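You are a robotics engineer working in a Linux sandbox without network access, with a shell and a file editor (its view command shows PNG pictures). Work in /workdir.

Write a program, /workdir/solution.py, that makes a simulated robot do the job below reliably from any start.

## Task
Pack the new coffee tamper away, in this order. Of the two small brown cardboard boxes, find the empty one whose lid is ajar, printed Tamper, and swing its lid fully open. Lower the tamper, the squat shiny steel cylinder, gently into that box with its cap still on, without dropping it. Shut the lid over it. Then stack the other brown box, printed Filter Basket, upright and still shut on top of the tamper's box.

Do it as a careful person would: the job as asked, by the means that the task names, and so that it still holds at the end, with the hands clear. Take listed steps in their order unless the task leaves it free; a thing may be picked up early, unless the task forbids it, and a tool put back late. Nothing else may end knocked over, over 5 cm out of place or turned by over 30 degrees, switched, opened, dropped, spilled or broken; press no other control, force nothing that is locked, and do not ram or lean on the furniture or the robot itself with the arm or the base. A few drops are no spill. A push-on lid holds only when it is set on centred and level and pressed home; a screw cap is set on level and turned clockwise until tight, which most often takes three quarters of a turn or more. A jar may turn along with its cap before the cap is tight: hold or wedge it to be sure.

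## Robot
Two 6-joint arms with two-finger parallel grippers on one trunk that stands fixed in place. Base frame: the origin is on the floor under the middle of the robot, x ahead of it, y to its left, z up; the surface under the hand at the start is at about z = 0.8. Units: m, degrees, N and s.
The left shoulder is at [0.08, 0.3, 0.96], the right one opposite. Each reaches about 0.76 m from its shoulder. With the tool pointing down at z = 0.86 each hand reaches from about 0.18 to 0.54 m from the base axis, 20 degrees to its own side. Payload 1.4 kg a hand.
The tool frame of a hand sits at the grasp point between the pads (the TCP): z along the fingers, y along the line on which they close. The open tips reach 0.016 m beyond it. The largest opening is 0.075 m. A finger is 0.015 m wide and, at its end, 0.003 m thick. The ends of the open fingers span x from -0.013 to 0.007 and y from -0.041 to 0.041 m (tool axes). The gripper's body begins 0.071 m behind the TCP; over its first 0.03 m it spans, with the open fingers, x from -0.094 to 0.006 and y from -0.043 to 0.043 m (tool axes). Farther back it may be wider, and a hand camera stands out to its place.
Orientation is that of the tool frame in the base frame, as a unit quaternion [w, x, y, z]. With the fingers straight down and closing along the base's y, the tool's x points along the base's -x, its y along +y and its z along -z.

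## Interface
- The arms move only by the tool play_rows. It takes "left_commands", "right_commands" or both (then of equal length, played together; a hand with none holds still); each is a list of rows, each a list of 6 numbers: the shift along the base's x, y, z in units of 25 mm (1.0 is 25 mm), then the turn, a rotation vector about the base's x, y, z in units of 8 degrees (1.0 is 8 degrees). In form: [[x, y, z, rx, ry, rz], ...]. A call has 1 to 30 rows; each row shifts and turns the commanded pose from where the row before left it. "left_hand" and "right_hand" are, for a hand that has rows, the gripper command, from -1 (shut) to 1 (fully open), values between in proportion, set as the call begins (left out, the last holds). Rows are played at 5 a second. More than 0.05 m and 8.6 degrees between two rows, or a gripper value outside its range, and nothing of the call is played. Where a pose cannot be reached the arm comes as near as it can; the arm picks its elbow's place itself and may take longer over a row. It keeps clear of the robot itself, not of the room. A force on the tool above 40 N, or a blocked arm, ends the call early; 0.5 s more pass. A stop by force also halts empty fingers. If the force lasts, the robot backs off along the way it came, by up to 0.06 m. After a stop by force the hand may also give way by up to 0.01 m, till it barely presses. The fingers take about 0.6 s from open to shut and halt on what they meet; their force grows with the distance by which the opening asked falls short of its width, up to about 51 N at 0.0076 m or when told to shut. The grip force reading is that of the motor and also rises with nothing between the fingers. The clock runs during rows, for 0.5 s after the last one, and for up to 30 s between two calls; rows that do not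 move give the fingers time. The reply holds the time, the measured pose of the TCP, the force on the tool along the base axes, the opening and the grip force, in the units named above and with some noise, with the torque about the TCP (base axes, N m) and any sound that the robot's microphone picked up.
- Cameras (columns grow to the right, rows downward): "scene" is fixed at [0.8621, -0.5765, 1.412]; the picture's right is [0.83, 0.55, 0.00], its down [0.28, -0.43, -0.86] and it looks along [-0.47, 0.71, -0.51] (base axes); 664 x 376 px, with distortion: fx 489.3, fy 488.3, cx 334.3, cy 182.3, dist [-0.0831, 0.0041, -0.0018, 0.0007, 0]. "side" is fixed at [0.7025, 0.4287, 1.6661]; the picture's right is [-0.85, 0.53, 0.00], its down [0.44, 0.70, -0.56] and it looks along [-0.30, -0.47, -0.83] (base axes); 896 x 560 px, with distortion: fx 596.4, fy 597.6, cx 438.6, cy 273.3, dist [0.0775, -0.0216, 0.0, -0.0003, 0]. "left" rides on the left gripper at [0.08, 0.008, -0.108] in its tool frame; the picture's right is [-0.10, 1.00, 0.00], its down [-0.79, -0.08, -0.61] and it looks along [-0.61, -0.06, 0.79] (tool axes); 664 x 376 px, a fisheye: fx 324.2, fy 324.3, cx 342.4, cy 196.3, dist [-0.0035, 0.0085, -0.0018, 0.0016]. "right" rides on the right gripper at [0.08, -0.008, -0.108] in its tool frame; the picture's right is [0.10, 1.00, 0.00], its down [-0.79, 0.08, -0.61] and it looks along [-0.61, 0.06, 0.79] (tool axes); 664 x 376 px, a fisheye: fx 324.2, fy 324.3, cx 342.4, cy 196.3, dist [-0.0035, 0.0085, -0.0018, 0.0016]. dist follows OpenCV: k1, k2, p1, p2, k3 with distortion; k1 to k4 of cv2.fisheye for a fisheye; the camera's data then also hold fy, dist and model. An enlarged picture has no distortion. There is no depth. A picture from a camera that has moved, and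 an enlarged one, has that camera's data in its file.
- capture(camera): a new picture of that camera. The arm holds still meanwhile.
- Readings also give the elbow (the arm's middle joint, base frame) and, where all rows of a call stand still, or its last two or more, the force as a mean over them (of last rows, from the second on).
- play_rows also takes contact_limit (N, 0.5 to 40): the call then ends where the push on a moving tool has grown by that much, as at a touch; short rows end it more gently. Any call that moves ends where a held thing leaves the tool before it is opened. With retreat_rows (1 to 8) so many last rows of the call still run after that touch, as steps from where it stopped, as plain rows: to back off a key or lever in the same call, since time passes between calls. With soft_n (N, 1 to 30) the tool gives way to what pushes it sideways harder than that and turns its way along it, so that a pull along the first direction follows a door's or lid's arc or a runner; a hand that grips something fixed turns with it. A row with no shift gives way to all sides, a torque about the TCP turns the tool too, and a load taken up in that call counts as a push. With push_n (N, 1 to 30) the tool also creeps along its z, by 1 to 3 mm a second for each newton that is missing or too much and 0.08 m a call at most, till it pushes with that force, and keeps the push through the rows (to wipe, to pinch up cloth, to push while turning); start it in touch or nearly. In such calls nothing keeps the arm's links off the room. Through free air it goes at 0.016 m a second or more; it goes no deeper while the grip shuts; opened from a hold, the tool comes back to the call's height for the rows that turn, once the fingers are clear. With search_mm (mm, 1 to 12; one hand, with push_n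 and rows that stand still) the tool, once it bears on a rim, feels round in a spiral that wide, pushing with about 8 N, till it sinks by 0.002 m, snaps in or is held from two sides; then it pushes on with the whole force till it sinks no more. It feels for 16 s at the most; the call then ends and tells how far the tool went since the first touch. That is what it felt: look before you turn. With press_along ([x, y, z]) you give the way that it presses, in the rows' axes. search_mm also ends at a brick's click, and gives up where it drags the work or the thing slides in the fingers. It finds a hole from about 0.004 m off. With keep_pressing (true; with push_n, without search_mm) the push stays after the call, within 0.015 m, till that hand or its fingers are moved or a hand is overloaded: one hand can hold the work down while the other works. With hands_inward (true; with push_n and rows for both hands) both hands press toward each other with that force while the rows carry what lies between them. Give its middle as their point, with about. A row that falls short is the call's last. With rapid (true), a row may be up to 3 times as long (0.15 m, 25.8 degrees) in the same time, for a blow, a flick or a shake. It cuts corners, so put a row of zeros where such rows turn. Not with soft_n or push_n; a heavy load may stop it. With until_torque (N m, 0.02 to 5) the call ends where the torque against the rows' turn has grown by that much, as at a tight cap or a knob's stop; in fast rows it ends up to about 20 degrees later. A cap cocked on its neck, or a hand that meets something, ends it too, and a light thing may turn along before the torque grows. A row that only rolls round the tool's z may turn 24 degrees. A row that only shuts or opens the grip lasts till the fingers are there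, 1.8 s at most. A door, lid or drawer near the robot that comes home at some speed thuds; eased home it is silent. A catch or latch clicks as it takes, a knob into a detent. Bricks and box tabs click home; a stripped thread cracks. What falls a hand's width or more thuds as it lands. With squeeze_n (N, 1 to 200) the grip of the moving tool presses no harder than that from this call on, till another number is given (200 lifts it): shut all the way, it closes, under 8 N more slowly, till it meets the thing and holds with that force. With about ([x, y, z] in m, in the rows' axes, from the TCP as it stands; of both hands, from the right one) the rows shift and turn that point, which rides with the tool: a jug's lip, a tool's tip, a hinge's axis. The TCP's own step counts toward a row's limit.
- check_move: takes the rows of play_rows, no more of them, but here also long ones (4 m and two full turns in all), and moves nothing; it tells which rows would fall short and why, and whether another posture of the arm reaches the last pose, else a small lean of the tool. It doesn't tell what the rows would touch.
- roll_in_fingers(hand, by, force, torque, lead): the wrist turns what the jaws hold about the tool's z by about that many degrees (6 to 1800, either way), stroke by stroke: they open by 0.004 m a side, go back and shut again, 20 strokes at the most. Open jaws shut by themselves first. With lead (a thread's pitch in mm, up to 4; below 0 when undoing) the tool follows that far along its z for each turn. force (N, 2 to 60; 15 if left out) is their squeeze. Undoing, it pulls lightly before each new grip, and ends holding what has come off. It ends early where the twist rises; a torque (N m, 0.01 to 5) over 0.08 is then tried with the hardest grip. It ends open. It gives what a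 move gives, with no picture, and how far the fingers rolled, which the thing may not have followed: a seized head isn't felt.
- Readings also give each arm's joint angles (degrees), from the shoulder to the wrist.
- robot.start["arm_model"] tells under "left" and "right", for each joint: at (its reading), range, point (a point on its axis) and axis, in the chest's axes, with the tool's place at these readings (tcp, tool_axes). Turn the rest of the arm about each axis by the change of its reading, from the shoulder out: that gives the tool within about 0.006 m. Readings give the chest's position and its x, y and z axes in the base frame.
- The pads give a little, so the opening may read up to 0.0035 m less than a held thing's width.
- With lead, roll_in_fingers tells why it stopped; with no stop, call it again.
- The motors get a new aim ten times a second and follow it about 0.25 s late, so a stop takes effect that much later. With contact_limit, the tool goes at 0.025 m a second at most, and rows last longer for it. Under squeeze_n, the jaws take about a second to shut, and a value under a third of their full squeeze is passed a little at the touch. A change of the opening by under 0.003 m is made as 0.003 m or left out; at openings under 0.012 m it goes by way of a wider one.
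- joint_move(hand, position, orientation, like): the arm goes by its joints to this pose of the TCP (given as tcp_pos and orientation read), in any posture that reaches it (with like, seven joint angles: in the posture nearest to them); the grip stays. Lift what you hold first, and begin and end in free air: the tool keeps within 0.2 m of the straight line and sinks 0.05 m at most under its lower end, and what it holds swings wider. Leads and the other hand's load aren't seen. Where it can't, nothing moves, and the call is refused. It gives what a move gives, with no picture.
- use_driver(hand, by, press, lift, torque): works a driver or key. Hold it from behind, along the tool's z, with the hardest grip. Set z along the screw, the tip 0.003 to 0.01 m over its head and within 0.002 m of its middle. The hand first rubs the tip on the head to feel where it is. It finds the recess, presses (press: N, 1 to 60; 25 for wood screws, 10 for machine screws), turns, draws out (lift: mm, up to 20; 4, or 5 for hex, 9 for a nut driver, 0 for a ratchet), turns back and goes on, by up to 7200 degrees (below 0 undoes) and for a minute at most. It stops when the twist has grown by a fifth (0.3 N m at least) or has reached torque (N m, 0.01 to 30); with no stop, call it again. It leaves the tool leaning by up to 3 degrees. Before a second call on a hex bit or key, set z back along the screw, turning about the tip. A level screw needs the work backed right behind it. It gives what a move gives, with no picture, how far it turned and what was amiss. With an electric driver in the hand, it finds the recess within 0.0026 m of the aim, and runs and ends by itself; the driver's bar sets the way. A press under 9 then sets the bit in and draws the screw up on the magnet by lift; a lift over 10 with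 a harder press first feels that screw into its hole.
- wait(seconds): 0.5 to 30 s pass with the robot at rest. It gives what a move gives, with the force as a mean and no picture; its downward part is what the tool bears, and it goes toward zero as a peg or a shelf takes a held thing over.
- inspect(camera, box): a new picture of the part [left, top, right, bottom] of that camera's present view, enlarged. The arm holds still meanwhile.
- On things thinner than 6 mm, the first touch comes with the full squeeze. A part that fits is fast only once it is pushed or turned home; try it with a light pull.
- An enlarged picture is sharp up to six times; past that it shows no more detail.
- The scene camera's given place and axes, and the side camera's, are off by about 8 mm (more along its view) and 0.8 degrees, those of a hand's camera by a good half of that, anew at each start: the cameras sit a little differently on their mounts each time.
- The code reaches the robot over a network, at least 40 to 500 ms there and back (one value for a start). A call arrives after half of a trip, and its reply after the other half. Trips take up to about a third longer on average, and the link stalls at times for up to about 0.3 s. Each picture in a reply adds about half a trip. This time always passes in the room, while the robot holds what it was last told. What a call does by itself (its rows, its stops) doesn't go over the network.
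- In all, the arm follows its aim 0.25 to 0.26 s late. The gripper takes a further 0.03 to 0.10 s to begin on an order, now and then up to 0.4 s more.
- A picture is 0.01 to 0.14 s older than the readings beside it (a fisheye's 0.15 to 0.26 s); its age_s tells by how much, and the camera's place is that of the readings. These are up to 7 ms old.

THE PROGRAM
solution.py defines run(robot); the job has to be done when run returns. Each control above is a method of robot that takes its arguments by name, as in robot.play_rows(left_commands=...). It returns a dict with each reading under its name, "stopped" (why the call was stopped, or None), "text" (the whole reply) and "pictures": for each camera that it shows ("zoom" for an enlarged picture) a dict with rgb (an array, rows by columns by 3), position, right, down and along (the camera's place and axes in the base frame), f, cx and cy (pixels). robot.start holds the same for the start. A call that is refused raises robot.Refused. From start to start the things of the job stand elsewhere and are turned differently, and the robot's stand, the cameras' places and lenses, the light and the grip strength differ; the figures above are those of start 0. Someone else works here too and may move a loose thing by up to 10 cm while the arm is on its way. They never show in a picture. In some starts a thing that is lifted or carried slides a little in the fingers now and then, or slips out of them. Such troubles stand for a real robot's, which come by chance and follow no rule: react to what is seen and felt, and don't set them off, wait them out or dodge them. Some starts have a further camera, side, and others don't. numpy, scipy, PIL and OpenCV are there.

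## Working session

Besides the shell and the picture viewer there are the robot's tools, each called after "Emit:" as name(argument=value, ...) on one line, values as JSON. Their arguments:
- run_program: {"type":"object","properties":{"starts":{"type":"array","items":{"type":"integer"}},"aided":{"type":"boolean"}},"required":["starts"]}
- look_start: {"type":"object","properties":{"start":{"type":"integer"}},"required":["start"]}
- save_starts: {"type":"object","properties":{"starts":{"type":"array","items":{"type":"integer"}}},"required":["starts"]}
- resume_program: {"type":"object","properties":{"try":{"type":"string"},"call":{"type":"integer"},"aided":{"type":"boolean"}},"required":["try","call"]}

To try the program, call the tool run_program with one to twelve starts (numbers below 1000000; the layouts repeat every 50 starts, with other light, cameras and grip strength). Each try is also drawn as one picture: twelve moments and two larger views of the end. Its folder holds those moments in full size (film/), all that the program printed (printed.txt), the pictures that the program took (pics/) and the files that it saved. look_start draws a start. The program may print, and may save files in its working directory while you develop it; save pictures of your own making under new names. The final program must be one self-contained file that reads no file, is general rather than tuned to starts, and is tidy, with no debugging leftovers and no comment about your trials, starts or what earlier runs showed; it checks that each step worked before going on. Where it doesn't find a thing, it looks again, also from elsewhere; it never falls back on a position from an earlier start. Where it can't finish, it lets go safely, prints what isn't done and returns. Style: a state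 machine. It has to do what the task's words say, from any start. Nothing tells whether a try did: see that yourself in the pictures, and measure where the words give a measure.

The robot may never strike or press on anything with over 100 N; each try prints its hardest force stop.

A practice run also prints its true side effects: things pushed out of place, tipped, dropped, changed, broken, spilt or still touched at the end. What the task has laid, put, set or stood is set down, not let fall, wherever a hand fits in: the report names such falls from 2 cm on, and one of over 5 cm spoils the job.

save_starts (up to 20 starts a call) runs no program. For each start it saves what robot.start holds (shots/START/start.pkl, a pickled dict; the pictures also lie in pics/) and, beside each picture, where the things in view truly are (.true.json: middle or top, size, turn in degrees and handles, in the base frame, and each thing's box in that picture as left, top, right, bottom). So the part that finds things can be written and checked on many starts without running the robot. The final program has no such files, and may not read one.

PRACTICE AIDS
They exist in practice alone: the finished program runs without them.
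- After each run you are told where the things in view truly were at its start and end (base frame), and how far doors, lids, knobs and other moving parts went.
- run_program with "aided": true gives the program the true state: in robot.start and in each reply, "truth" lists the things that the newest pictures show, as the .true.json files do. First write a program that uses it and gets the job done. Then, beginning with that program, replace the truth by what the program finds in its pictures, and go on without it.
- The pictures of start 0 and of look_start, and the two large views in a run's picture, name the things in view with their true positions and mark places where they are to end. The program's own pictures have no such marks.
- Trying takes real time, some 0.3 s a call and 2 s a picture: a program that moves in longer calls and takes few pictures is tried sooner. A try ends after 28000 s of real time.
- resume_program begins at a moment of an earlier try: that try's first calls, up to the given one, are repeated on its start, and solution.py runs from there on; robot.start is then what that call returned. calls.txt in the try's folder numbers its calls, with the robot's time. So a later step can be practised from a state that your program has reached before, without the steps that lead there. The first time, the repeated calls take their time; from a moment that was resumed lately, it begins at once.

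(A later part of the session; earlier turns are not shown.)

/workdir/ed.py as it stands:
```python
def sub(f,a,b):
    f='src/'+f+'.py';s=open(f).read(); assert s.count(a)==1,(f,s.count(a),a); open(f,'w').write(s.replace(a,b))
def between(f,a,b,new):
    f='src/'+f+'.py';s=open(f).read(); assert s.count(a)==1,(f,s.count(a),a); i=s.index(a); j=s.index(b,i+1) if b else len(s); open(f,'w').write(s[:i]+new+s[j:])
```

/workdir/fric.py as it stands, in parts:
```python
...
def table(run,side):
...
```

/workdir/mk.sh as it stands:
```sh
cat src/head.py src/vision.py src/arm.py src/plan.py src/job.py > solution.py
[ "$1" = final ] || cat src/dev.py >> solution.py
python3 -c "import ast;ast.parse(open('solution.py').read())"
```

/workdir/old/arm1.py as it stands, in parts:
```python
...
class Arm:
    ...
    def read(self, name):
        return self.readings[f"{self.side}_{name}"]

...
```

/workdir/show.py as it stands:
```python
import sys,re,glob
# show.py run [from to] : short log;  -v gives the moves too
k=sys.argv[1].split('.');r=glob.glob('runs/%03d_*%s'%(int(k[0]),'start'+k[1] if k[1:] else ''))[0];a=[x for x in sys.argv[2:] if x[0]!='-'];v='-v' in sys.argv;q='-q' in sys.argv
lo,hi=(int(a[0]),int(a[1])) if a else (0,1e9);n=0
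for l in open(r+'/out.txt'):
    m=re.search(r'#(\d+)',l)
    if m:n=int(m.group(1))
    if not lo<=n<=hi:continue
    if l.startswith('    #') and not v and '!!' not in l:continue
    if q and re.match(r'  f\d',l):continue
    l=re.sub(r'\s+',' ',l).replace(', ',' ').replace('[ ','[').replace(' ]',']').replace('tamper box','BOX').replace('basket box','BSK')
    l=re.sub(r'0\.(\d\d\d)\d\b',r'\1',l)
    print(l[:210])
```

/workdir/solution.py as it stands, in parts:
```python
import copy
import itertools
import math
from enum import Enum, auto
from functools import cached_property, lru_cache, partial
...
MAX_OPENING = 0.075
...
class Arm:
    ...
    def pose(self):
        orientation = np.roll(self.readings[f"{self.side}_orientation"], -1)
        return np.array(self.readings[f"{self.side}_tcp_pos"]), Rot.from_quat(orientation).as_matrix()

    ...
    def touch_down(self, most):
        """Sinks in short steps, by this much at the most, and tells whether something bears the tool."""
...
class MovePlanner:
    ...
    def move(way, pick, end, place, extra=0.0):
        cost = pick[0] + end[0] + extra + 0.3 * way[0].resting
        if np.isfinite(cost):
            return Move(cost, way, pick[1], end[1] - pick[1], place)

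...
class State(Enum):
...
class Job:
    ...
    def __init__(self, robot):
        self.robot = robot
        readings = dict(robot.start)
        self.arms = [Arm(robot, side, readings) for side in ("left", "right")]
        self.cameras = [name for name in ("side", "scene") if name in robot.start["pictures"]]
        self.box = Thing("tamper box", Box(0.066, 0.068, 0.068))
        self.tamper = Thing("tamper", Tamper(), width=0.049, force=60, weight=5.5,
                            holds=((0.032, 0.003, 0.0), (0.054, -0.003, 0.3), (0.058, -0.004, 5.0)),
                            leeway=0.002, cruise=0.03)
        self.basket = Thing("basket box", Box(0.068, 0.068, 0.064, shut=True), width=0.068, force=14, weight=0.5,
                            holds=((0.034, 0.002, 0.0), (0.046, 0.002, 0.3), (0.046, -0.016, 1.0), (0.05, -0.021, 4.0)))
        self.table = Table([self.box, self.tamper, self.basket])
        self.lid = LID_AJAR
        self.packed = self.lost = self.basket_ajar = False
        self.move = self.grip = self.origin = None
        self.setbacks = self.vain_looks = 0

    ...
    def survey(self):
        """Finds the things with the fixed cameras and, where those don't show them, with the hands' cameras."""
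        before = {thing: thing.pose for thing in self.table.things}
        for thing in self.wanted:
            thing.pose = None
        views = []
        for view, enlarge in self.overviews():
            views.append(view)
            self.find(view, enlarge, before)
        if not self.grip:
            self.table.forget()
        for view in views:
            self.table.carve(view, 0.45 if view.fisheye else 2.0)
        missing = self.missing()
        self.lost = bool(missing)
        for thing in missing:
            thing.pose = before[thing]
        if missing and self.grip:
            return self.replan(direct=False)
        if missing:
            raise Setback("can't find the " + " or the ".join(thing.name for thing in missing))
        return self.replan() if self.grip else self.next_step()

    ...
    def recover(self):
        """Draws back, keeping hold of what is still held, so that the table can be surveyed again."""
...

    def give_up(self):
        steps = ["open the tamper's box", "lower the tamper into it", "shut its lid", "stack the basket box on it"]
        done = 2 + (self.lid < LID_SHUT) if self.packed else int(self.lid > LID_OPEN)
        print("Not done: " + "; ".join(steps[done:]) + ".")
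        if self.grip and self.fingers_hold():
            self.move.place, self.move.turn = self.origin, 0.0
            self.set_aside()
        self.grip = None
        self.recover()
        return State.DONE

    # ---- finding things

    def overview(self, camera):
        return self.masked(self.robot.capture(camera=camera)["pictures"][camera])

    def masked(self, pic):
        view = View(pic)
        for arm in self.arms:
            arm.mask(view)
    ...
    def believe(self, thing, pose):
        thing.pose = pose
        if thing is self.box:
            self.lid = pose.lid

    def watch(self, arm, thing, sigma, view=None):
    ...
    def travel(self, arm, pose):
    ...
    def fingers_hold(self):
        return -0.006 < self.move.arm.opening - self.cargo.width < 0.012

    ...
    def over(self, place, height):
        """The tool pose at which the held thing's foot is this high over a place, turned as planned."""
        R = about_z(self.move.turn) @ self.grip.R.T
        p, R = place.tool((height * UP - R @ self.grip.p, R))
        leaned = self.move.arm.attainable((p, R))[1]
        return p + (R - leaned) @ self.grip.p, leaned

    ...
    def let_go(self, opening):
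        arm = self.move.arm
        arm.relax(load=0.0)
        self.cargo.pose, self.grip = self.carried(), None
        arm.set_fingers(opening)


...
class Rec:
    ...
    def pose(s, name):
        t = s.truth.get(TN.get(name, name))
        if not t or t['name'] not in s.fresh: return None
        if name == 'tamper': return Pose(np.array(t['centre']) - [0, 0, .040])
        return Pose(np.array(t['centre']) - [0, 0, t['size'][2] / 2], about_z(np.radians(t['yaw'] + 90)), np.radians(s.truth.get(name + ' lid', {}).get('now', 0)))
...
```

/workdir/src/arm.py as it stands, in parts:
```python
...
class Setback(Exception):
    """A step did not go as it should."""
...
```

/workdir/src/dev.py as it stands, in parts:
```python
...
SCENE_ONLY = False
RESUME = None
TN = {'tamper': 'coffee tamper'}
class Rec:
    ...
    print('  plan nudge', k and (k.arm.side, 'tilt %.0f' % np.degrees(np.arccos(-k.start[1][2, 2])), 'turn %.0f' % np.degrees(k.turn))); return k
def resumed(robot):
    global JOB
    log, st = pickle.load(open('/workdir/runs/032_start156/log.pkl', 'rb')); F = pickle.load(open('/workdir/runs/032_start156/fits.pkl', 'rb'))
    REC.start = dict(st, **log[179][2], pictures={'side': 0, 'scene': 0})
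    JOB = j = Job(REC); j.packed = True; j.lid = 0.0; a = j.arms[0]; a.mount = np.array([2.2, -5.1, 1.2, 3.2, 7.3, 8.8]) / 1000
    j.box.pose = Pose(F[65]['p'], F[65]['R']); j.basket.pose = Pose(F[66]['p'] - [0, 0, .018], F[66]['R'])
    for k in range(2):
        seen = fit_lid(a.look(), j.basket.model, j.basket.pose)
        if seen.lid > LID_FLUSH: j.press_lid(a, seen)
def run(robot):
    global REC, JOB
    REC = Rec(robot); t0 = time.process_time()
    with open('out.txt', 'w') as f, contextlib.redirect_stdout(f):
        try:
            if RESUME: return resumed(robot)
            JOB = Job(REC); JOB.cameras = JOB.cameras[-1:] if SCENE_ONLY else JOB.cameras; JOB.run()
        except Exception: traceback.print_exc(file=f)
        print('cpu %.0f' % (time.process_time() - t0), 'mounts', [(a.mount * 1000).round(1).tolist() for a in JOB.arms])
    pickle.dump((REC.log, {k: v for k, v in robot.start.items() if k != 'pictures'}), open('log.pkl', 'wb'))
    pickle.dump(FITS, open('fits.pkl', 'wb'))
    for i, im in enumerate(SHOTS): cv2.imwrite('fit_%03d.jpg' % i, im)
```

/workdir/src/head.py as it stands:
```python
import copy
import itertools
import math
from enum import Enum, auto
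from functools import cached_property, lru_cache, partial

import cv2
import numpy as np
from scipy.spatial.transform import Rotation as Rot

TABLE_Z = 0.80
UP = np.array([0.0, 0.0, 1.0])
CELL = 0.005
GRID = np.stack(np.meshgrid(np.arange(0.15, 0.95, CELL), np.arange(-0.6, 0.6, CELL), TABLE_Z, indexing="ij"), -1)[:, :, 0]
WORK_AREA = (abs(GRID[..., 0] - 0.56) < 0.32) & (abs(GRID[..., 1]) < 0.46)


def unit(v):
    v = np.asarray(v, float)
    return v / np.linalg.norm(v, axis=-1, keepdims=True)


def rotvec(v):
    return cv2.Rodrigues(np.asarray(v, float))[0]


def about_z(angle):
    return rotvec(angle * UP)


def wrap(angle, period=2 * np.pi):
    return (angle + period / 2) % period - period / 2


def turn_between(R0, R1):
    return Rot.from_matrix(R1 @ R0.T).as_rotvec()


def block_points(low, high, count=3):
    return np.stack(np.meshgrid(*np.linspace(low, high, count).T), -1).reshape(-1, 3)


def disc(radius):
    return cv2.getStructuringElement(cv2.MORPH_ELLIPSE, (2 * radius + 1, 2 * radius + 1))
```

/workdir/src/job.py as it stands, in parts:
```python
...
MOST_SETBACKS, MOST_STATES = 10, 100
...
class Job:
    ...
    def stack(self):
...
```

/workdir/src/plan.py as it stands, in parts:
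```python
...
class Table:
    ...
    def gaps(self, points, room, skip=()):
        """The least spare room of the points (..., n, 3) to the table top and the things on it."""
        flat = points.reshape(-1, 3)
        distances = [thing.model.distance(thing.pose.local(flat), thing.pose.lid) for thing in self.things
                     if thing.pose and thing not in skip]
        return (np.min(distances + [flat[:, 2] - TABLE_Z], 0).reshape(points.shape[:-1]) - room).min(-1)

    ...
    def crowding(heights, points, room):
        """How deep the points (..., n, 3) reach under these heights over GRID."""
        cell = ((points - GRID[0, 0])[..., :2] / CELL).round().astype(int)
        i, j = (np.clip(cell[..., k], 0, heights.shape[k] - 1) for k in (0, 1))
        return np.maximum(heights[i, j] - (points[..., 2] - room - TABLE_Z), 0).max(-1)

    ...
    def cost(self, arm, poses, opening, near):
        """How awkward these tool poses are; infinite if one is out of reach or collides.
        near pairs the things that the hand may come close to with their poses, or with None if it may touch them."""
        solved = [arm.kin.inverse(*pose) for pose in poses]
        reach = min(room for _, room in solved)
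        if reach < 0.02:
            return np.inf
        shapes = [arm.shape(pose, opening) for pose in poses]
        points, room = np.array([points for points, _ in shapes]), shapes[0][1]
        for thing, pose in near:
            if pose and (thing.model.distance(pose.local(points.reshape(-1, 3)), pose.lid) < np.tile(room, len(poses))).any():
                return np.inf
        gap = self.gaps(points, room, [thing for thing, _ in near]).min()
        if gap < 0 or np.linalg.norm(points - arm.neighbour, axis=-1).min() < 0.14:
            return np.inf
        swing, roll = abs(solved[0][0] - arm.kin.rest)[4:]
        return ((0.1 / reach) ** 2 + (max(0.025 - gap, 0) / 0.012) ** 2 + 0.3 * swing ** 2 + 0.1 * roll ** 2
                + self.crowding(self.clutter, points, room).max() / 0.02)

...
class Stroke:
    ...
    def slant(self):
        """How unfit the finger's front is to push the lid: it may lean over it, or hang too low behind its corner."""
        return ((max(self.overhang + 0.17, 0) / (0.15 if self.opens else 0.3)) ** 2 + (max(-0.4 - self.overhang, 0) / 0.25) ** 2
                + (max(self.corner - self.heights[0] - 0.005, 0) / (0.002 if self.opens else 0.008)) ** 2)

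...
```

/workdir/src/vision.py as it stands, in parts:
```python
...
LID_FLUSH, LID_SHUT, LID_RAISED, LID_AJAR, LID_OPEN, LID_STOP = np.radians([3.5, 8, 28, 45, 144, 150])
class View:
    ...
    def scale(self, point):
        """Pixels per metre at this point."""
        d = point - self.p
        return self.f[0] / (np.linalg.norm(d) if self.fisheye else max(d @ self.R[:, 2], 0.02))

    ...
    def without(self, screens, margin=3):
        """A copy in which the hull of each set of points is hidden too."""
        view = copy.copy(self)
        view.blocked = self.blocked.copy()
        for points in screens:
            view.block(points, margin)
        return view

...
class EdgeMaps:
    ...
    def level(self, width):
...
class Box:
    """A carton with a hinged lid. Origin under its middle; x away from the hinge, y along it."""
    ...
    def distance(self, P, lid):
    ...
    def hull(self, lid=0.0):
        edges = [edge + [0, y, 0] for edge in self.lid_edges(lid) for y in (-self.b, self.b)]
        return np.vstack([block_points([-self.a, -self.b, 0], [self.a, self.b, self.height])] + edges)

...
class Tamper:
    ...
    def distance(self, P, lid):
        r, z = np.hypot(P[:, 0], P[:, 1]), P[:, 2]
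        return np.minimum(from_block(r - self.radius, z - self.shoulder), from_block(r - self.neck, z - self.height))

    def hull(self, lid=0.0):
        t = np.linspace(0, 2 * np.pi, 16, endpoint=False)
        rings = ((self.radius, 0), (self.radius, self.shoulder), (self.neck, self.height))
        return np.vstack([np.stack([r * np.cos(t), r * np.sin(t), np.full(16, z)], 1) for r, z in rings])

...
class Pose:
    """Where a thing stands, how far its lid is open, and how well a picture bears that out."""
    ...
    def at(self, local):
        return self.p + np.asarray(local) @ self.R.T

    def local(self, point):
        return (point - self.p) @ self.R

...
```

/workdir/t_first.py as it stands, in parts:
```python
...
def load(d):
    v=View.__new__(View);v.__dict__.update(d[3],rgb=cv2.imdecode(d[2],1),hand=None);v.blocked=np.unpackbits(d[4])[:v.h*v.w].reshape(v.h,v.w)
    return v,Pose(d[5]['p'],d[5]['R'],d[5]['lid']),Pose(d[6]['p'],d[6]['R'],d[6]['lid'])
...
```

```bash
cd /workdir && python3 - <<'E'
from ed import *
between('job','''    def give_up(self):''','''    # ---- finding things''','''    def give_up(self):
        """Tells what is left to do, stands what is held back where it was taken, and draws the hands clear."""
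        steps = ["open the tamper's box", "lower the tamper into it", "shut its lid", "stack the basket box on it"]
        done = 2 + int(self.lid_seen < LID_SHUT) if self.packed else int(self.lid_seen > LID_OPEN)
        print("Not done: " + "; ".join(steps[done:]) + ".")
        if self.grip and self.fingers_hold():
            self.move.turn = 0.0
            with suppress(Setback):
                self.travel(self.move.arm, self.over(self.origin, 0.03))
            self.move.arm.touch_down(0.2)
            self.let_go(MAX_OPENING)
        self.grip = None
        self.recover()
        return State.DONE

''')
sub('job',"        self.lid = LID_AJAR\n","        self.lid = self.lid_seen = LID_AJAR      # as far as it was last pushed or seen, and as far as it was seen\n")
sub('job',"        if thing is self.box:\n            self.lid = pose.lid\n","        if thing is self.box:\n            self.lid = self.lid_seen = pose.lid\n")
sub('job',"        if missing and self.grip:\n","        if missing and self.grip and self.box.pose:\n")
sub('head',"import copy\n",'''"""Packs a coffee tamper into its box, shuts the box, and stacks the filter basket's box on top.

The things are found by fitting models of their edges to the pictures: first those of the fixed cameras, then, close
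by, those of the camera on the hand that works on them, so that the arm's own errors drop out. A finger swings the lid
round its hinge. What can't be brought to the box in one grasp is first stood on a free place nearer by. Job is the
state machine; a step that fails its check leads back to a new survey of the table.
"""
import copy
''')
sub('head',"from enum import","from contextlib import suppress\nfrom enum import")
E
sh mk.sh final; python3 - <<'E'
import ast,re
s=open('/workdir/solution.py').read();t=ast.parse(s)
names=set()
for n in ast.walk(t):
    if isinstance(n,(ast.FunctionDef,ast.ClassDef)):names.add(n.name)
    if isinstance(n,ast.Name) and isinstance(n.ctx,ast.Store):names.add(n.id)
    if isinstance(n,ast.Attribute) and isinstance(n.ctx,ast.Store):names.add(n.attr)
    if isinstance(n,ast.alias):names.add(n.asname or n.name)
    if isinstance(n,ast.arg):names.add(n.arg)
print([n for n in names if len(re.findall(r'\b%s\b'%n,s))<2])
for f in ast.walk(t):
    if isinstance(f,ast.FunctionDef):
        st={n.id for n in ast.walk(f) if isinstance(n,ast.Name) and isinstance(n.ctx,ast.Store)}|{a.arg for a in f.args.args}
        ld={n.id for n in ast.walk(f) if isinstance(n,ast.Name) and isinstance(n.ctx,ast.Load)}
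        if st-ld-{'_','self'}:print(f.name,st-ld-{'_','self'})
print(len(s.split('\n')),[ (i+1,len(l)) for i,l in enumerate(s.split('\n')) if len(l)>120])
E
sed -n 1,227p src/vision.py
```

```text
['lower_in', 'open_lid', 'give_up', 'set_aside', 'shut_lid', 'leave_shut', 'prepare']
outline {'lid'}
distance {'lid'}
hull {'lid'}
screens {'lid'}
entry {'lid'}
entry {'lid'}
hover {'lid', 'model'}
hover {'model'}
2014 [(22, 122), (217, 123), (332, 122), (594, 124), (861, 131), (863, 129), (955, 124), (995, 122), (1053, 126), (1076, 125), (1293, 129), (1305, 128), (1343, 121), (1725, 121)]
# ---------------------------------------------------------------- pictures

BINS = 12
STEP, DARKER, RIDGE = range(3)      # kinds of edge: any step, one to darker along the normal, a light line
LID_FLUSH, LID_SHUT, LID_RAISED, LID_AJAR, LID_OPEN, LID_STOP = np.radians([3.5, 8, 28, 45, 144, 150])


class View:
    """A picture with its camera model and a mask of what the robot hides in it."""

    def __init__(self, pic, mount=None, hand=None):
        self.rgb, self.hand = pic["rgb"], hand
        self.h, self.w = self.rgb.shape[:2]
        self.R = Rot.from_matrix(np.array([pic["right"], pic["down"], pic["along"]]).T).as_matrix()
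        self.p = np.array(pic["position"], float)
        if mount is not None:
            self.p = self.p + self.R @ mount[:3]
            self.R = self.R @ rotvec(mount[3:])
        self.f = np.array([pic["f"], pic.get("fy", pic["f"])])
        self.c = np.array([pic["cx"], pic["cy"]])
        self.fisheye = pic.get("model") == "fisheye"
        self.k = np.r_[pic.get("dist", []), np.zeros(5)][:5]
        self.blocked = np.zeros((self.h, self.w), np.uint8)

    def pixels(self, P):
        C = (P - self.p) @ self.R
        k = self.k
        if self.fisheye:
            r = np.hypot(C[..., 0], C[..., 1]) + 1e-12
            t = np.arctan2(r, C[..., 2])
            t2 = t * t
            s = t * (1 + t2 * (k[0] + t2 * (k[1] + t2 * (k[2] + t2 * k[3])))) / r
            xy = C[..., :2] * s[..., None]
        else:
            z = np.maximum(C[..., 2], 1e-3)
            x, y = C[..., 0] / z, C[..., 1] / z
            r2 = np.minimum(x * x + y * y, 1.5)
            s = 1 + r2 * (k[0] + r2 * (k[1] + r2 * k[4]))
            xy = np.stack([x * s + 2 * k[2] * x * y + k[3] * (r2 + 2 * x * x),
                           y * s + k[2] * (r2 + 2 * y * y) + 2 * k[3] * x * y], -1)
        return xy * self.f + self.c

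    def scale(self, point):
        """Pixels per metre at this point."""
        d = point - self.p
        return self.f[0] / (np.linalg.norm(d) if self.fisheye else max(d @ self.R[:, 2], 0.02))

    def normals(self, P, T):
        uv = self.pixels(P)
        t = self.pixels(P + 1e-4 * T) - uv
        t /= np.linalg.norm(t, axis=-1, keepdims=True) + 1e-12
        return uv, np.stack([-t[..., 1], t[..., 0]], -1)

    def block(self, points, margin=3):
        """Marks the hull of these points as hidden."""
        if ((points - self.p) @ self.R[:, 2]).min() > 0.01:
            hull = cv2.convexHull(np.clip(self.pixels(points), -4000, 4000).round().astype(np.int32))
            cv2.fillConvexPoly(self.blocked, hull, 1)
            cv2.polylines(self.blocked, [hull], True, 1, 2 * margin + 1)

    def without(self, screens, margin=3):
        """A copy in which the hull of each set of points is hidden too."""
        view = copy.copy(self)
        view.blocked = self.blocked.copy()
        for points in screens:
            view.block(points, margin)
        return view

    def shows(self, uv):
        u, v = uv[..., 0], uv[..., 1]
        inside = (u > 3) & (u < self.w - 4) & (v > 3) & (v < self.h - 4)
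        free = self.blocked[np.clip(v, 0, self.h - 1).astype(int), np.clip(u, 0, self.w - 1).astype(int)] == 0
        return inside & free

    def sample(self, image, P):
        """The image's values at these points, and which of the points are in sight."""
        uv = self.pixels(P)
        u, v = (np.clip(uv[..., i], 0, size - 1).round().astype(int) for i, size in enumerate((self.w, self.h)))
        return image[v, u], self.shows(uv)

    @cached_property
    def features(self):
        return features(self.rgb, 0.9)

    @cached_property
    def hues(self):
        """Green and blue against red, measured from the table top's own hue."""
        im = cv2.GaussianBlur(self.rgb.astype(np.float32), (0, 0), 1.3) + 3
        hue = im[..., 1:] / im[..., :1]
        found, shown = self.sample(hue, GRID[WORK_AREA])
        found = found[shown] if shown.sum() > 50 else hue.reshape(-1, 2)
        wood = np.median(found[found[:, 0] <= np.median(found[:, 0])], 0)
        return ((hue / wood - 1) * (0.5, 0.22)).transpose(2, 0, 1)

    @cached_property
    def bare(self):
        green, blue = self.hues
        return (abs(green - 0.43 * blue) < 0.05) & (blue < 0.19)

    @cached_property
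    def cardboard(self):
        green, blue = self.hues
        return (green - 0.43 * blue > 0.045) & (green - 0.7 * blue > 0.03) & (blue < 0.38)


def features(rgb, blur):
    """Lightness and two hues, as logarithms so that shade hardly changes their steps."""
    im = cv2.GaussianBlur(rgb.astype(np.float32), (0, 0), blur)
    r, g, b = im[..., 0], im[..., 1], im[..., 2]
    return np.dstack([np.log(0.4 * r + 0.5 * g + 0.1 * b + 14),
                      2.2 * np.log((g + 10) / (r + 18)),
                      0.8 * np.log((b + 25) / (g + 25))])


def lookup(image, uv):
    uv = uv.astype(np.float32)
    flat = uv.reshape(-1, uv.shape[-2], 2)
    out = cv2.remap(image, flat[..., 0], flat[..., 1], cv2.INTER_LINEAR, borderMode=cv2.BORDER_REPLICATE)
    return out.reshape(uv.shape[:-1] + image.shape[2:])


def find_edges(feat, uv, n, reach, kind):
    """Offset along each normal to the likeliest edge of its kind, and that edge's strength."""
    s = np.arange(-reach - 2.5, reach + 2.51, 0.5)
    t = np.stack([-n[:, 1], n[:, 0]], 1)
    line = uv[:, None] + s[None, :, None] * n[:, None]
    profile = sum(lookup(feat, line + k * t[:, None]) for k in (-3, -1.5, 0, 1.5, 3)) / 5
    step = (profile[:, 6:-2] - profile[:, 2:-6]) / 2
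    light = profile[..., 0]
    ridge = np.maximum(light[:, 4:-4] - (light[:, :-8] + light[:, 8:]) / 2, 0) * 0.7
    g = np.linalg.norm(step, axis=2)
    g = np.where((kind == RIDGE)[:, None], ridge, g)
    g = np.where((kind == DARKER)[:, None] & (step[..., 0] > 0), 0, g)
    s = s[5:-5]
    a, b, c = g[:, :-2], g[:, 1:-1], g[:, 2:]
    merit = np.where((b >= a) & (b > c), np.sqrt(b) * np.exp(-0.7 * (s / reach) ** 2), 0)
    i, j = np.arange(len(uv)), merit.argmax(1)
    a, b, c, found = a[i, j], b[i, j], c[i, j], merit[i, j] > 0
    offset = s[j] + 0.25 * (a - c) / np.minimum(a - 2 * b + c, -1e-9)
    return np.where(found, offset, 0), np.where(found, b, 0)


class EdgeMaps:
    """How near an edge of each direction is, around a point of a view and at several widths."""

    def __init__(self, view, point, radius, pixel=0.001):
        scale = view.scale(point)
        self.zoom = min(1.0, 1 / (pixel * scale))
        self.per_metre = scale * self.zoom
        centre = view.pixels(point)
        size = np.array([view.w, view.h])
        self.corner = np.clip(centre - radius * scale, 0, size - 16).astype(int)
        end = np.clip(centre + radius * scale, self.corner + 16, size).astype(int)
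        crop = np.s_[self.corner[1]:end[1], self.corner[0]:end[0]]
        rgb = cv2.resize(view.rgb[crop], None, fx=self.zoom, fy=self.zoom, interpolation=cv2.INTER_AREA)
        free = cv2.resize(1 - view.blocked[crop], rgb.shape[1::-1], interpolation=cv2.INTER_NEAREST)
        feat = features(rgb, 0.7)
        gx, gy = cv2.Sobel(feat, -1, 1, 0) / 8, cv2.Sobel(feat, -1, 0, 1) / 8
        x, y = np.meshgrid(np.arange(-5, 6), np.arange(-5, 6))
        self.sharp = []
        for angle in np.arange(BINS) * np.pi / BINS:
            c, s = np.cos(angle), np.sin(angle)
            along = np.exp(-(x * c + y * s) ** 2 / 0.7 - (y * c - x * s) ** 2 / 14).astype(np.float32)
            across = np.linalg.norm(cv2.filter2D(gx * np.float32(c) + gy * np.float32(s), -1, along / along.sum()), axis=2)
            other = np.linalg.norm(gy * np.float32(c) - gx * np.float32(s), axis=2)
            e = np.maximum(across - 0.6 * cv2.GaussianBlur(other, (0, 0), 1.5) - 0.004, 0)
            self.sharp.append(e / (e + 0.03) * free)
        self.free, self.levels = free, {}

    def level(self, width):
        if width not in self.levels:
            maps = [cv2.GaussianBlur(cv2.dilate(m, disc(width)), (0, 0), 0.5 + 0.6 * width) for m in self.sharp]
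            maps = [m - 0.6 * cv2.blur(m, (8 * width + 13,) * 2) for m in maps]
            neutral = 0.12
            self.levels[width] = np.pad(np.where(self.free > 0, maps, neutral), ((0, 0), (1, 1), (1, 1)),
                                        constant_values=neutral).astype(np.float32)
        return self.levels[width]

    def score(self, uv, n, width):
        maps = self.level(width)
        bins = np.round(np.arctan2(n[..., 1], n[..., 0]) / np.pi * BINS).astype(int) % BINS
        at = (uv - self.corner + 0.5) * self.zoom + 1
        u = np.clip(at[..., 0], 0, maps.shape[2] - 1).astype(int)
        v = np.clip(at[..., 1], 0, maps.shape[1] - 1).astype(int)
        return maps[bins, v, u].mean(-1)


# ---------------------------------------------------------------- models of the things

def segment(a, b, kind=STEP, trim=0.003, step=0.004):
    """Points along a straight edge, with their direction and kind."""
    length = np.linalg.norm(b - a)
    trim = min(trim, length / 4)
    s = np.linspace(trim, length - trim, max(2, round(length / step - 1e-6)))
    return a + s[:, None] * (b - a) / length, np.tile((b - a) / length, (len(s), 1)), np.full(len(s), kind)


def behind_panels(P, eye, panels):
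    """Which of the points a rectangle (corner, side, side) hides from the eye."""
    hidden = np.zeros(len(P), bool)
    ray = unit(eye - P)
    for o, u, v, n in panels:
        gap, slope = (o - P) @ n, ray @ n
        along = gap / np.where(abs(slope) < 1e-6, 1e-6, slope)
        Q = P + along[:, None] * ray - o
        a, b = Q @ u / (u @ u), Q @ v / (v @ v)
        hidden |= (along > 0) & (abs(gap) > 0.0016) & (abs(a - 0.5) < 0.51) & (abs(b - 0.5) < 0.51)
    return hidden


def from_block(*beyond):
    """Signed distance from a block, given how far the points lie beyond its faces along each axis."""
    beyond = np.array(beyond)
    return np.linalg.norm(np.maximum(beyond, 0), axis=0) + np.minimum(beyond.max(0), 0)


def peaks(score, least, count):
    """Places on the table where a score over GRID is highest, best first."""
    score = np.where(WORK_AREA, score, -1).astype(np.float32)
    top = (score >= cv2.dilate(score, disc(9))) & (score > least)
    places = []
    for place in GRID[top][np.argsort(-score[top])]:
        if all(np.linalg.norm(place - other) > 0.045 for other in places):
            places.append(place)
    return places[:count]
```

```bash
cd /workdir && awk 'length>120{print FILENAME": "$0}' src/head.py src/vision.py src/arm.py src/plan.py src/job.py; sed -n '/^class Tamper/,/^class Pose/p' src/vision.py
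```

```text
src/head.py: GRID = np.stack(np.meshgrid(np.arange(0.15, 0.95, CELL), np.arange(-0.6, 0.6, CELL), TABLE_Z, indexing="ij"), -1)[:, :, 0]
src/vision.py:             across = np.linalg.norm(cv2.filter2D(gx * np.float32(c) + gy * np.float32(s), -1, along / along.sum()), axis=2)
src/vision.py:                 (q + flap + 0.05 * slim, q + flap + 0.95 * slim), (q, q + 0.8 * flap), (q + slim, q + slim + 0.8 * flap))]
src/vision.py:     priors = [Pose(pose.p, pose.R @ about_z(turn), lid) for turn in np.radians([0, 90, 180, 270]) for lid in (0, 0.2, 0.45)]
src/arm.py:                 step = used * np.linalg.lstsq(np.vstack([J * used, 0.05 * np.eye(6)]), np.r_[self.lag, np.zeros(6)], rcond=None)[0]
src/arm.py:                 steps.append((np.sum((J @ step - self.lag) ** 2) + np.sum((J * scatter) ** 2) + np.sum((0.1 * step) ** 2), step))
src/arm.py:                     dx = np.linalg.solve(A.T @ (w[:, None] * A) + np.diag(sigma ** -2), A.T @ (w * offset) - x / sigma ** 2)
src/plan.py:             view = view.without([thing.pose.at(thing.model.hull(thing.pose.lid))], round(0.02 * view.scale(thing.pose.p)))
src/plan.py:             if pose and (thing.model.distance(pose.local(points.reshape(-1, 3)), pose.lid) < np.tile(room, len(poses))).any():
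src/plan.py:             clear = (self.gaps(points, room, load[:1] if load else ()) > 0.026) & (self.crowding(heights, points, room) == 0)
src/plan.py:         return min((section @ self.push - np.interp(section[:, 2] - self.level(lid), self.heights, front, left=-1.0)).min(), 0.2)
src/plan.py:         return ((max(self.overhang + 0.17, 0) / (0.15 if self.opens else 0.3)) ** 2 + (max(-0.4 - self.overhang, 0) / 0.25) ** 2
src/plan.py:                 cost = stroke.slant() + (tilt / 1.1) ** 2 + abs(cant) + 0.3 * (abs(lean) + (turn % 2 == 0) + arm.resting)
src/job.py:         """Rank, pose and thing for all that may stand at a place. Two shut boxes are told apart by their last places."""
class Tamper:
    """The tamper standing on its cap, narrow end up. Origin under its middle."""

    height, radius, neck, shoulder = 0.065, 0.029, 0.0245, 0.050
    yaws = [0.0]
    trust = 0.48
    RINGS = ((0.0245, 0.065, STEP), (0.0248, 0.051, DARKER), (0.0288, 0.024, RIDGE), (0.0283, 0.0005, STEP))

    def outline(self, eye, lid):
        heading, distance = np.arctan2(eye[1], eye[0]), max(np.hypot(eye[0], eye[1]), 0.03)
        parts = []
        for radius, z, kind in self.RINGS:
            whole = z == self.height and eye[2] > z + 0.01
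            span = np.pi * 47 / 48 if whole else 0.92 * np.arccos(radius / distance)
            t = heading + np.linspace(-span, span, 48 if whole else 20)
            P = np.stack([radius * np.cos(t), radius * np.sin(t), np.full(len(t), z)], 1)
            kind = STEP if kind == DARKER and eye[2] < z + 0.25 * distance else kind
            parts.append((P, np.stack([np.sin(t), -np.cos(t), 0 * t], 1), np.full(len(t), kind)))
        for radius, low, high in ((self.radius, 0.002, 0.045), (self.neck, 0.054, self.height)):
            for side in (-1, 1):
                t = heading + side * np.arccos(radius / distance)
                at = radius * np.array([np.cos(t), np.sin(t), 0])
                parts.append(segment(at + low * UP, at + high * UP, STEP, 0.001))
        P, T, kind = (np.concatenate(x) for x in zip(*parts))
        return P, T, kind, np.ones(len(P), bool)

    def likeness(self, view, pose):
        """Its sides mirror the table; its top and shoulder do not."""
        eye = pose.local(view.p)
        t = np.arctan2(eye[1], eye[0]) + np.linspace(-0.9, 0.9, 25)
        P = np.stack([0.0268 * np.cos(t), 0.0268 * np.sin(t), np.full(len(t), 0.0485)], 1)
        if unit(eye - self.height * UP)[2] > 0.25:
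            P = np.vstack([P, block_points([-0.014, -0.014, self.height], [0.014, 0.014, self.height], 5)[::5]])
        bare, shown = view.sample(view.bare, pose.at(P))
        return (shown & ~bare).sum() / max(shown.sum(), 8)

    def distance(self, P, lid):
        r, z = np.hypot(P[:, 0], P[:, 1]), P[:, 2]
        return np.minimum(from_block(r - self.radius, z - self.shoulder), from_block(r - self.neck, z - self.height))

    def hull(self, lid=0.0):
        t = np.linspace(0, 2 * np.pi, 16, endpoint=False)
        rings = ((self.radius, 0), (self.radius, self.shoulder), (self.neck, self.height))
        return np.vstack([np.stack([r * np.cos(t), r * np.sin(t), np.full(16, z)], 1) for r, z in rings])

    def screens(self, lid):
        return [self.hull()]

    def candidates(self, view):
        """Places where its outline lies on edges and its top differs from the table."""
        maps = EdgeMaps(view, GRID[80, 120], 2.0, 0.0015)
        bare, shown = view.sample(view.bare, GRID + self.height * UP)
        top = cv2.filter2D((shown & ~bare).astype(np.float32), -1, disc(4) / disc(4).sum())
        likely, score = (top > 0.6) & WORK_AREA, np.zeros(top.shape)
        for i in range(0, len(GRID), 10):
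            for j in range(0, GRID.shape[1], 10):
                tile = np.s_[i:i + 10, j:j + 10]
                if likely[tile].any():
                    places = GRID[tile][likely[tile]]
                    uv, n, _, J = linearise(view, self, Pose(places.mean(0)))
                    moved = uv + np.tensordot(places - places.mean(0), J[:3], 1)
                    score[tile][likely[tile]] = maps.score(moved, n, 1)
        return peaks(score, 0.1, 6)


# ---------------------------------------------------------------- fitting models to pictures

class Pose:
```

```bash
cd /workdir && python3 - <<'E'
from ed import *
sub('head','''GRID = np.stack(np.meshgrid(np.arange(0.15, 0.95, CELL), np.arange(-0.6, 0.6, CELL), TABLE_Z, indexing="ij"), -1)[:, :, 0]''',
'''GRID = np.stack(np.meshgrid(np.arange(0.15, 0.95, CELL), np.arange(-0.6, 0.6, CELL), TABLE_Z, indexing="ij"),
                -1)[:, :, 0]      # points all over the table top''')
sub('vision','''            across = np.linalg.norm(cv2.filter2D(gx * np.float32(c) + gy * np.float32(s), -1, along / along.sum()), axis=2)
''','''            slope = cv2.filter2D(gx * np.float32(c) + gy * np.float32(s), -1, along / along.sum())
            across = np.linalg.norm(slope, axis=2)
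''')
sub('vision','''                (q + flap + 0.05 * slim, q + flap + 0.95 * slim), (q, q + 0.8 * flap), (q + slim, q + slim + 0.8 * flap))]''',
'''                (q + flap + 0.05 * slim, q + flap + 0.95 * slim),
                (q, q + 0.8 * flap), (q + slim, q + slim + 0.8 * flap))]''')
sub('vision','''    priors = [Pose(pose.p, pose.R @ about_z(turn), lid) for turn in np.radians([0, 90, 180, 270]) for lid in (0, 0.2, 0.45)]''',
'''    priors = [Pose(pose.p, pose.R @ about_z(turn), lid)
              for turn in np.radians([0, 90, 180, 270]) for lid in (0, 0.2, 0.45)]''')
sub('arm','''                step = used * np.linalg.lstsq(np.vstack([J * used, 0.05 * np.eye(6)]), np.r_[self.lag, np.zeros(6)], rcond=None)[0]
''','''                damped = np.vstack([J * used, 0.05 * np.eye(6)])
                step = used * np.linalg.lstsq(damped, np.r_[self.lag, np.zeros(6)], rcond=None)[0]
''')
sub('arm','''                steps.append((np.sum((J @ step - self.lag) ** 2) + np.sum((J * scatter) ** 2) + np.sum((0.1 * step) ** 2), step))''',
'''                miss = np.sum((J @ step - self.lag) ** 2) + np.sum((J * scatter) ** 2)
                steps.append((miss + np.sum((0.1 * step) ** 2), step))''')
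sub('arm','''                    dx = np.linalg.solve(A.T @ (w[:, None] * A) + np.diag(sigma ** -2), A.T @ (w * offset) - x / sigma ** 2)''',
'''                    H = A.T @ (w[:, None] * A) + np.diag(sigma ** -2)
                    dx = np.linalg.solve(H, A.T @ (w * offset) - x / sigma ** 2)''')
sub('plan','''            view = view.without([thing.pose.at(thing.model.hull(thing.pose.lid))], round(0.02 * view.scale(thing.pose.p)))''',
'''            hull = thing.pose.at(thing.model.hull(thing.pose.lid))
            view = view.without([hull], round(0.02 * view.scale(thing.pose.p)))''')
sub('plan','''        for thing, pose in near:
            if pose and (thing.model.distance(pose.local(points.reshape(-1, 3)), pose.lid) < np.tile(room, len(poses))).any():''',
'''        flat, flat_room = points.reshape(-1, 3), np.tile(room, len(poses))
        for thing, pose in near:
            if pose and (thing.model.distance(pose.local(flat), pose.lid) < flat_room).any():''')
sub('plan','''            clear = (self.gaps(points, room, load[:1] if load else ()) > 0.026) & (self.crowding(heights, points, room) == 0)
''','''            clear = self.gaps(points, room, load[:1] if load else ()) > 0.026
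            clear &= self.crowding(heights, points, room) == 0
''')
sub('plan','''        return min((section @ self.push - np.interp(section[:, 2] - self.level(lid), self.heights, front, left=-1.0)).min(), 0.2)''',
'''        fronts = np.interp(section[:, 2] - self.level(lid), self.heights, front, left=-1.0)
        return min((section @ self.push - fronts).min(), 0.2)''')
sub('plan','''        return ((max(self.overhang + 0.17, 0) / (0.15 if self.opens else 0.3)) ** 2 + (max(-0.4 - self.overhang, 0) / 0.25) ** 2
''','''        return ((max(self.overhang + 0.17, 0) / (0.15 if self.opens else 0.3)) ** 2
                + (max(-0.4 - self.overhang, 0) / 0.25) ** 2
''')
sub('plan','''                cost = stroke.slant() + (tilt / 1.1) ** 2 + abs(cant) + 0.3 * (abs(lean) + (turn % 2 == 0) + arm.resting)''',
'''                cost = (stroke.slant() + (tilt / 1.1) ** 2 + abs(cant)
                        + 0.3 * (abs(lean) + (turn % 2 == 0) + arm.resting))''')
sub('job','''Two shut boxes are told apart by their last places."""''','''Shut boxes are told apart by their last places."""''')
sub('vision','''    """The tamper standing on its cap, narrow end up. Origin under its middle."""''','''    """The tamper standing on its cap, narrow end up. Origin under its middle; its methods match those of Box."""''')
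s=open('src/dev.py').read()
i=s.index('def resumed');j=s.index('def run(robot)')
s=s[:i]+s[j:]
s=s.replace("            if RESUME: return resumed(robot)\n","").replace("RESUME = None\n","BREAK = 'bring_over'\nif BREAK:\n    def _broken(self, *a): raise Setback('forced')\n    setattr(Job, BREAK, _broken); MOST_SETBACKS = 1\n")
open('src/dev.py','w').write(s)
E
awk 'length>120{print FILENAME": "$0}' src/head.py src/vision.py src/arm.py src/plan.py src/job.py; sh mk.sh
```

```text
(no output)
```

Emit:
run_program(starts=[162], aided=true)

```text
start 162: the program ran to its end; ended at 171 s after 97 calls; force stops 0; side effects: none; picture: runs/035_start162/film.png
truly, at the start (base frame, m): tamper box lid middle [0.419, -0.141, 0.894], turned to 44.3 degrees (shut 0.0, open 150.0); coffee tamper middle [0.651, 0.008, 0.845], turned -70.0 degrees; tamper box middle [0.416, -0.136, 0.834], turned 33.0 degrees; basket box middle [0.486, 0.181, 0.832], turned 49.0 degrees; basket box lid middle [0.483, 0.184, 0.864], turned to -0.0 degrees (shut 0.0, open 150.0); tamping mat middle [0.56, -0.38, 0.803], turned -86.0 degrees; espresso cup middle [0.525, 0.46, 0.828], turned 180.0 degrees; espresso cup middle [0.54, 0.55, 0.828], turned 110.0 degrees; milk pitcher middle [0.651, 0.435, 0.847], turned 60.0 degrees; kitchen scale middle [0.58, -0.61, 0.809], turned -90.0 degrees; teaspoon middle [0.715, -0.41, 0.807], turned -10.0 degrees; bubble wrap middle [0.644, 0.031, 0.803], its own corners [[0.595, 0.128, 0.809], [0.597, -0.067, 0.809], [0.703, -0.07, 0.803], [0.695, 0.129, 0.803]], 100% lying open; kitchen scale tare button middle [0.494, -0.665, 0.819], slid to -0.0 (shut 0.0, open 0.002); tamper cap middle [0.651, 0.008, 0.818], turned -70.0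 degrees; sugar bowl middle [0.74, -0.495, 0.82], turned -90.0 degrees
truly, at the end (base frame, m): tamper box lid middle [0.451, -0.192, 0.888], turned to 150.0 degrees (shut 0.0, open 150.0); coffee tamper middle [0.39, 0.035, 0.84], turned -63.0 degrees; tamper box middle [0.418, -0.138, 0.834], turned 32.0 degrees; basket box middle [0.486, 0.181, 0.832], turned 49.0 degrees; espresso cup middle [0.525, 0.46, 0.828], turned 180.0 degrees; basket box lid middle [0.483, 0.184, 0.864], turned to -0.0 degrees (shut 0.0, open 150.0); espresso cup middle [0.54, 0.55, 0.828], turned 110.0 degrees; tamping mat middle [0.56, -0.38, 0.803], turned -86.0 degrees; kitchen scale tare button middle [0.494, -0.665, 0.819], slid to -0.0 (shut 0.0, open 0.002); kitchen scale middle [0.58, -0.61, 0.809], turned -90.0 degrees; brew lever middle [0.597, 0.67, 1.048], turned to -0.0 degrees (shut 0.0, open 62.0)
truly, parts that move: tamper box lid turns from 0 (shut) to 150 (open) degrees: 44.3 at the start, 44.3 to 150 on the way, 150 at the end; basket box lid turns from 0 (shut) to 150 (open) degrees: -0 at the start, -0 to -0 on the way, -0 at the end; kitchen scale tare button slides from 0 (shut) to 2 (open) mm: -0 at the start, -0 to -0 on the way, -0 at the end; brew lever turns from 0 (shut) to 62 (open) degrees: -0 at the start, -0 to -0 on the way, -0 at the end
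```

```bash
cd /workdir && python3 show.py 35.162 -q | tail -5 | cut -c1-150; sed -i "s/^BREAK = 'bring_over'/BREAK = None/" src/dev.py && sh mk.sh final && cp solution.py v/final_a.py && grep -nE "truth|pickle|open\(|DEV|start [0-9]" solution.py; python3 -c "import ast;ast.parse(open('solution.py').read())"
```

```text
LOWER_IN: forced 
== GIVE_UP #75 
Not done: lower the tamper into it; shut its lid; stack the BSK on it. 
== RECOVER #93 
cpu 16 mounts [[3.7 1.4 -8.1 -1.5 5.1 3.5] [-0.7 0.5 -11.0 3.3 -1.2 -0.3]] 
```

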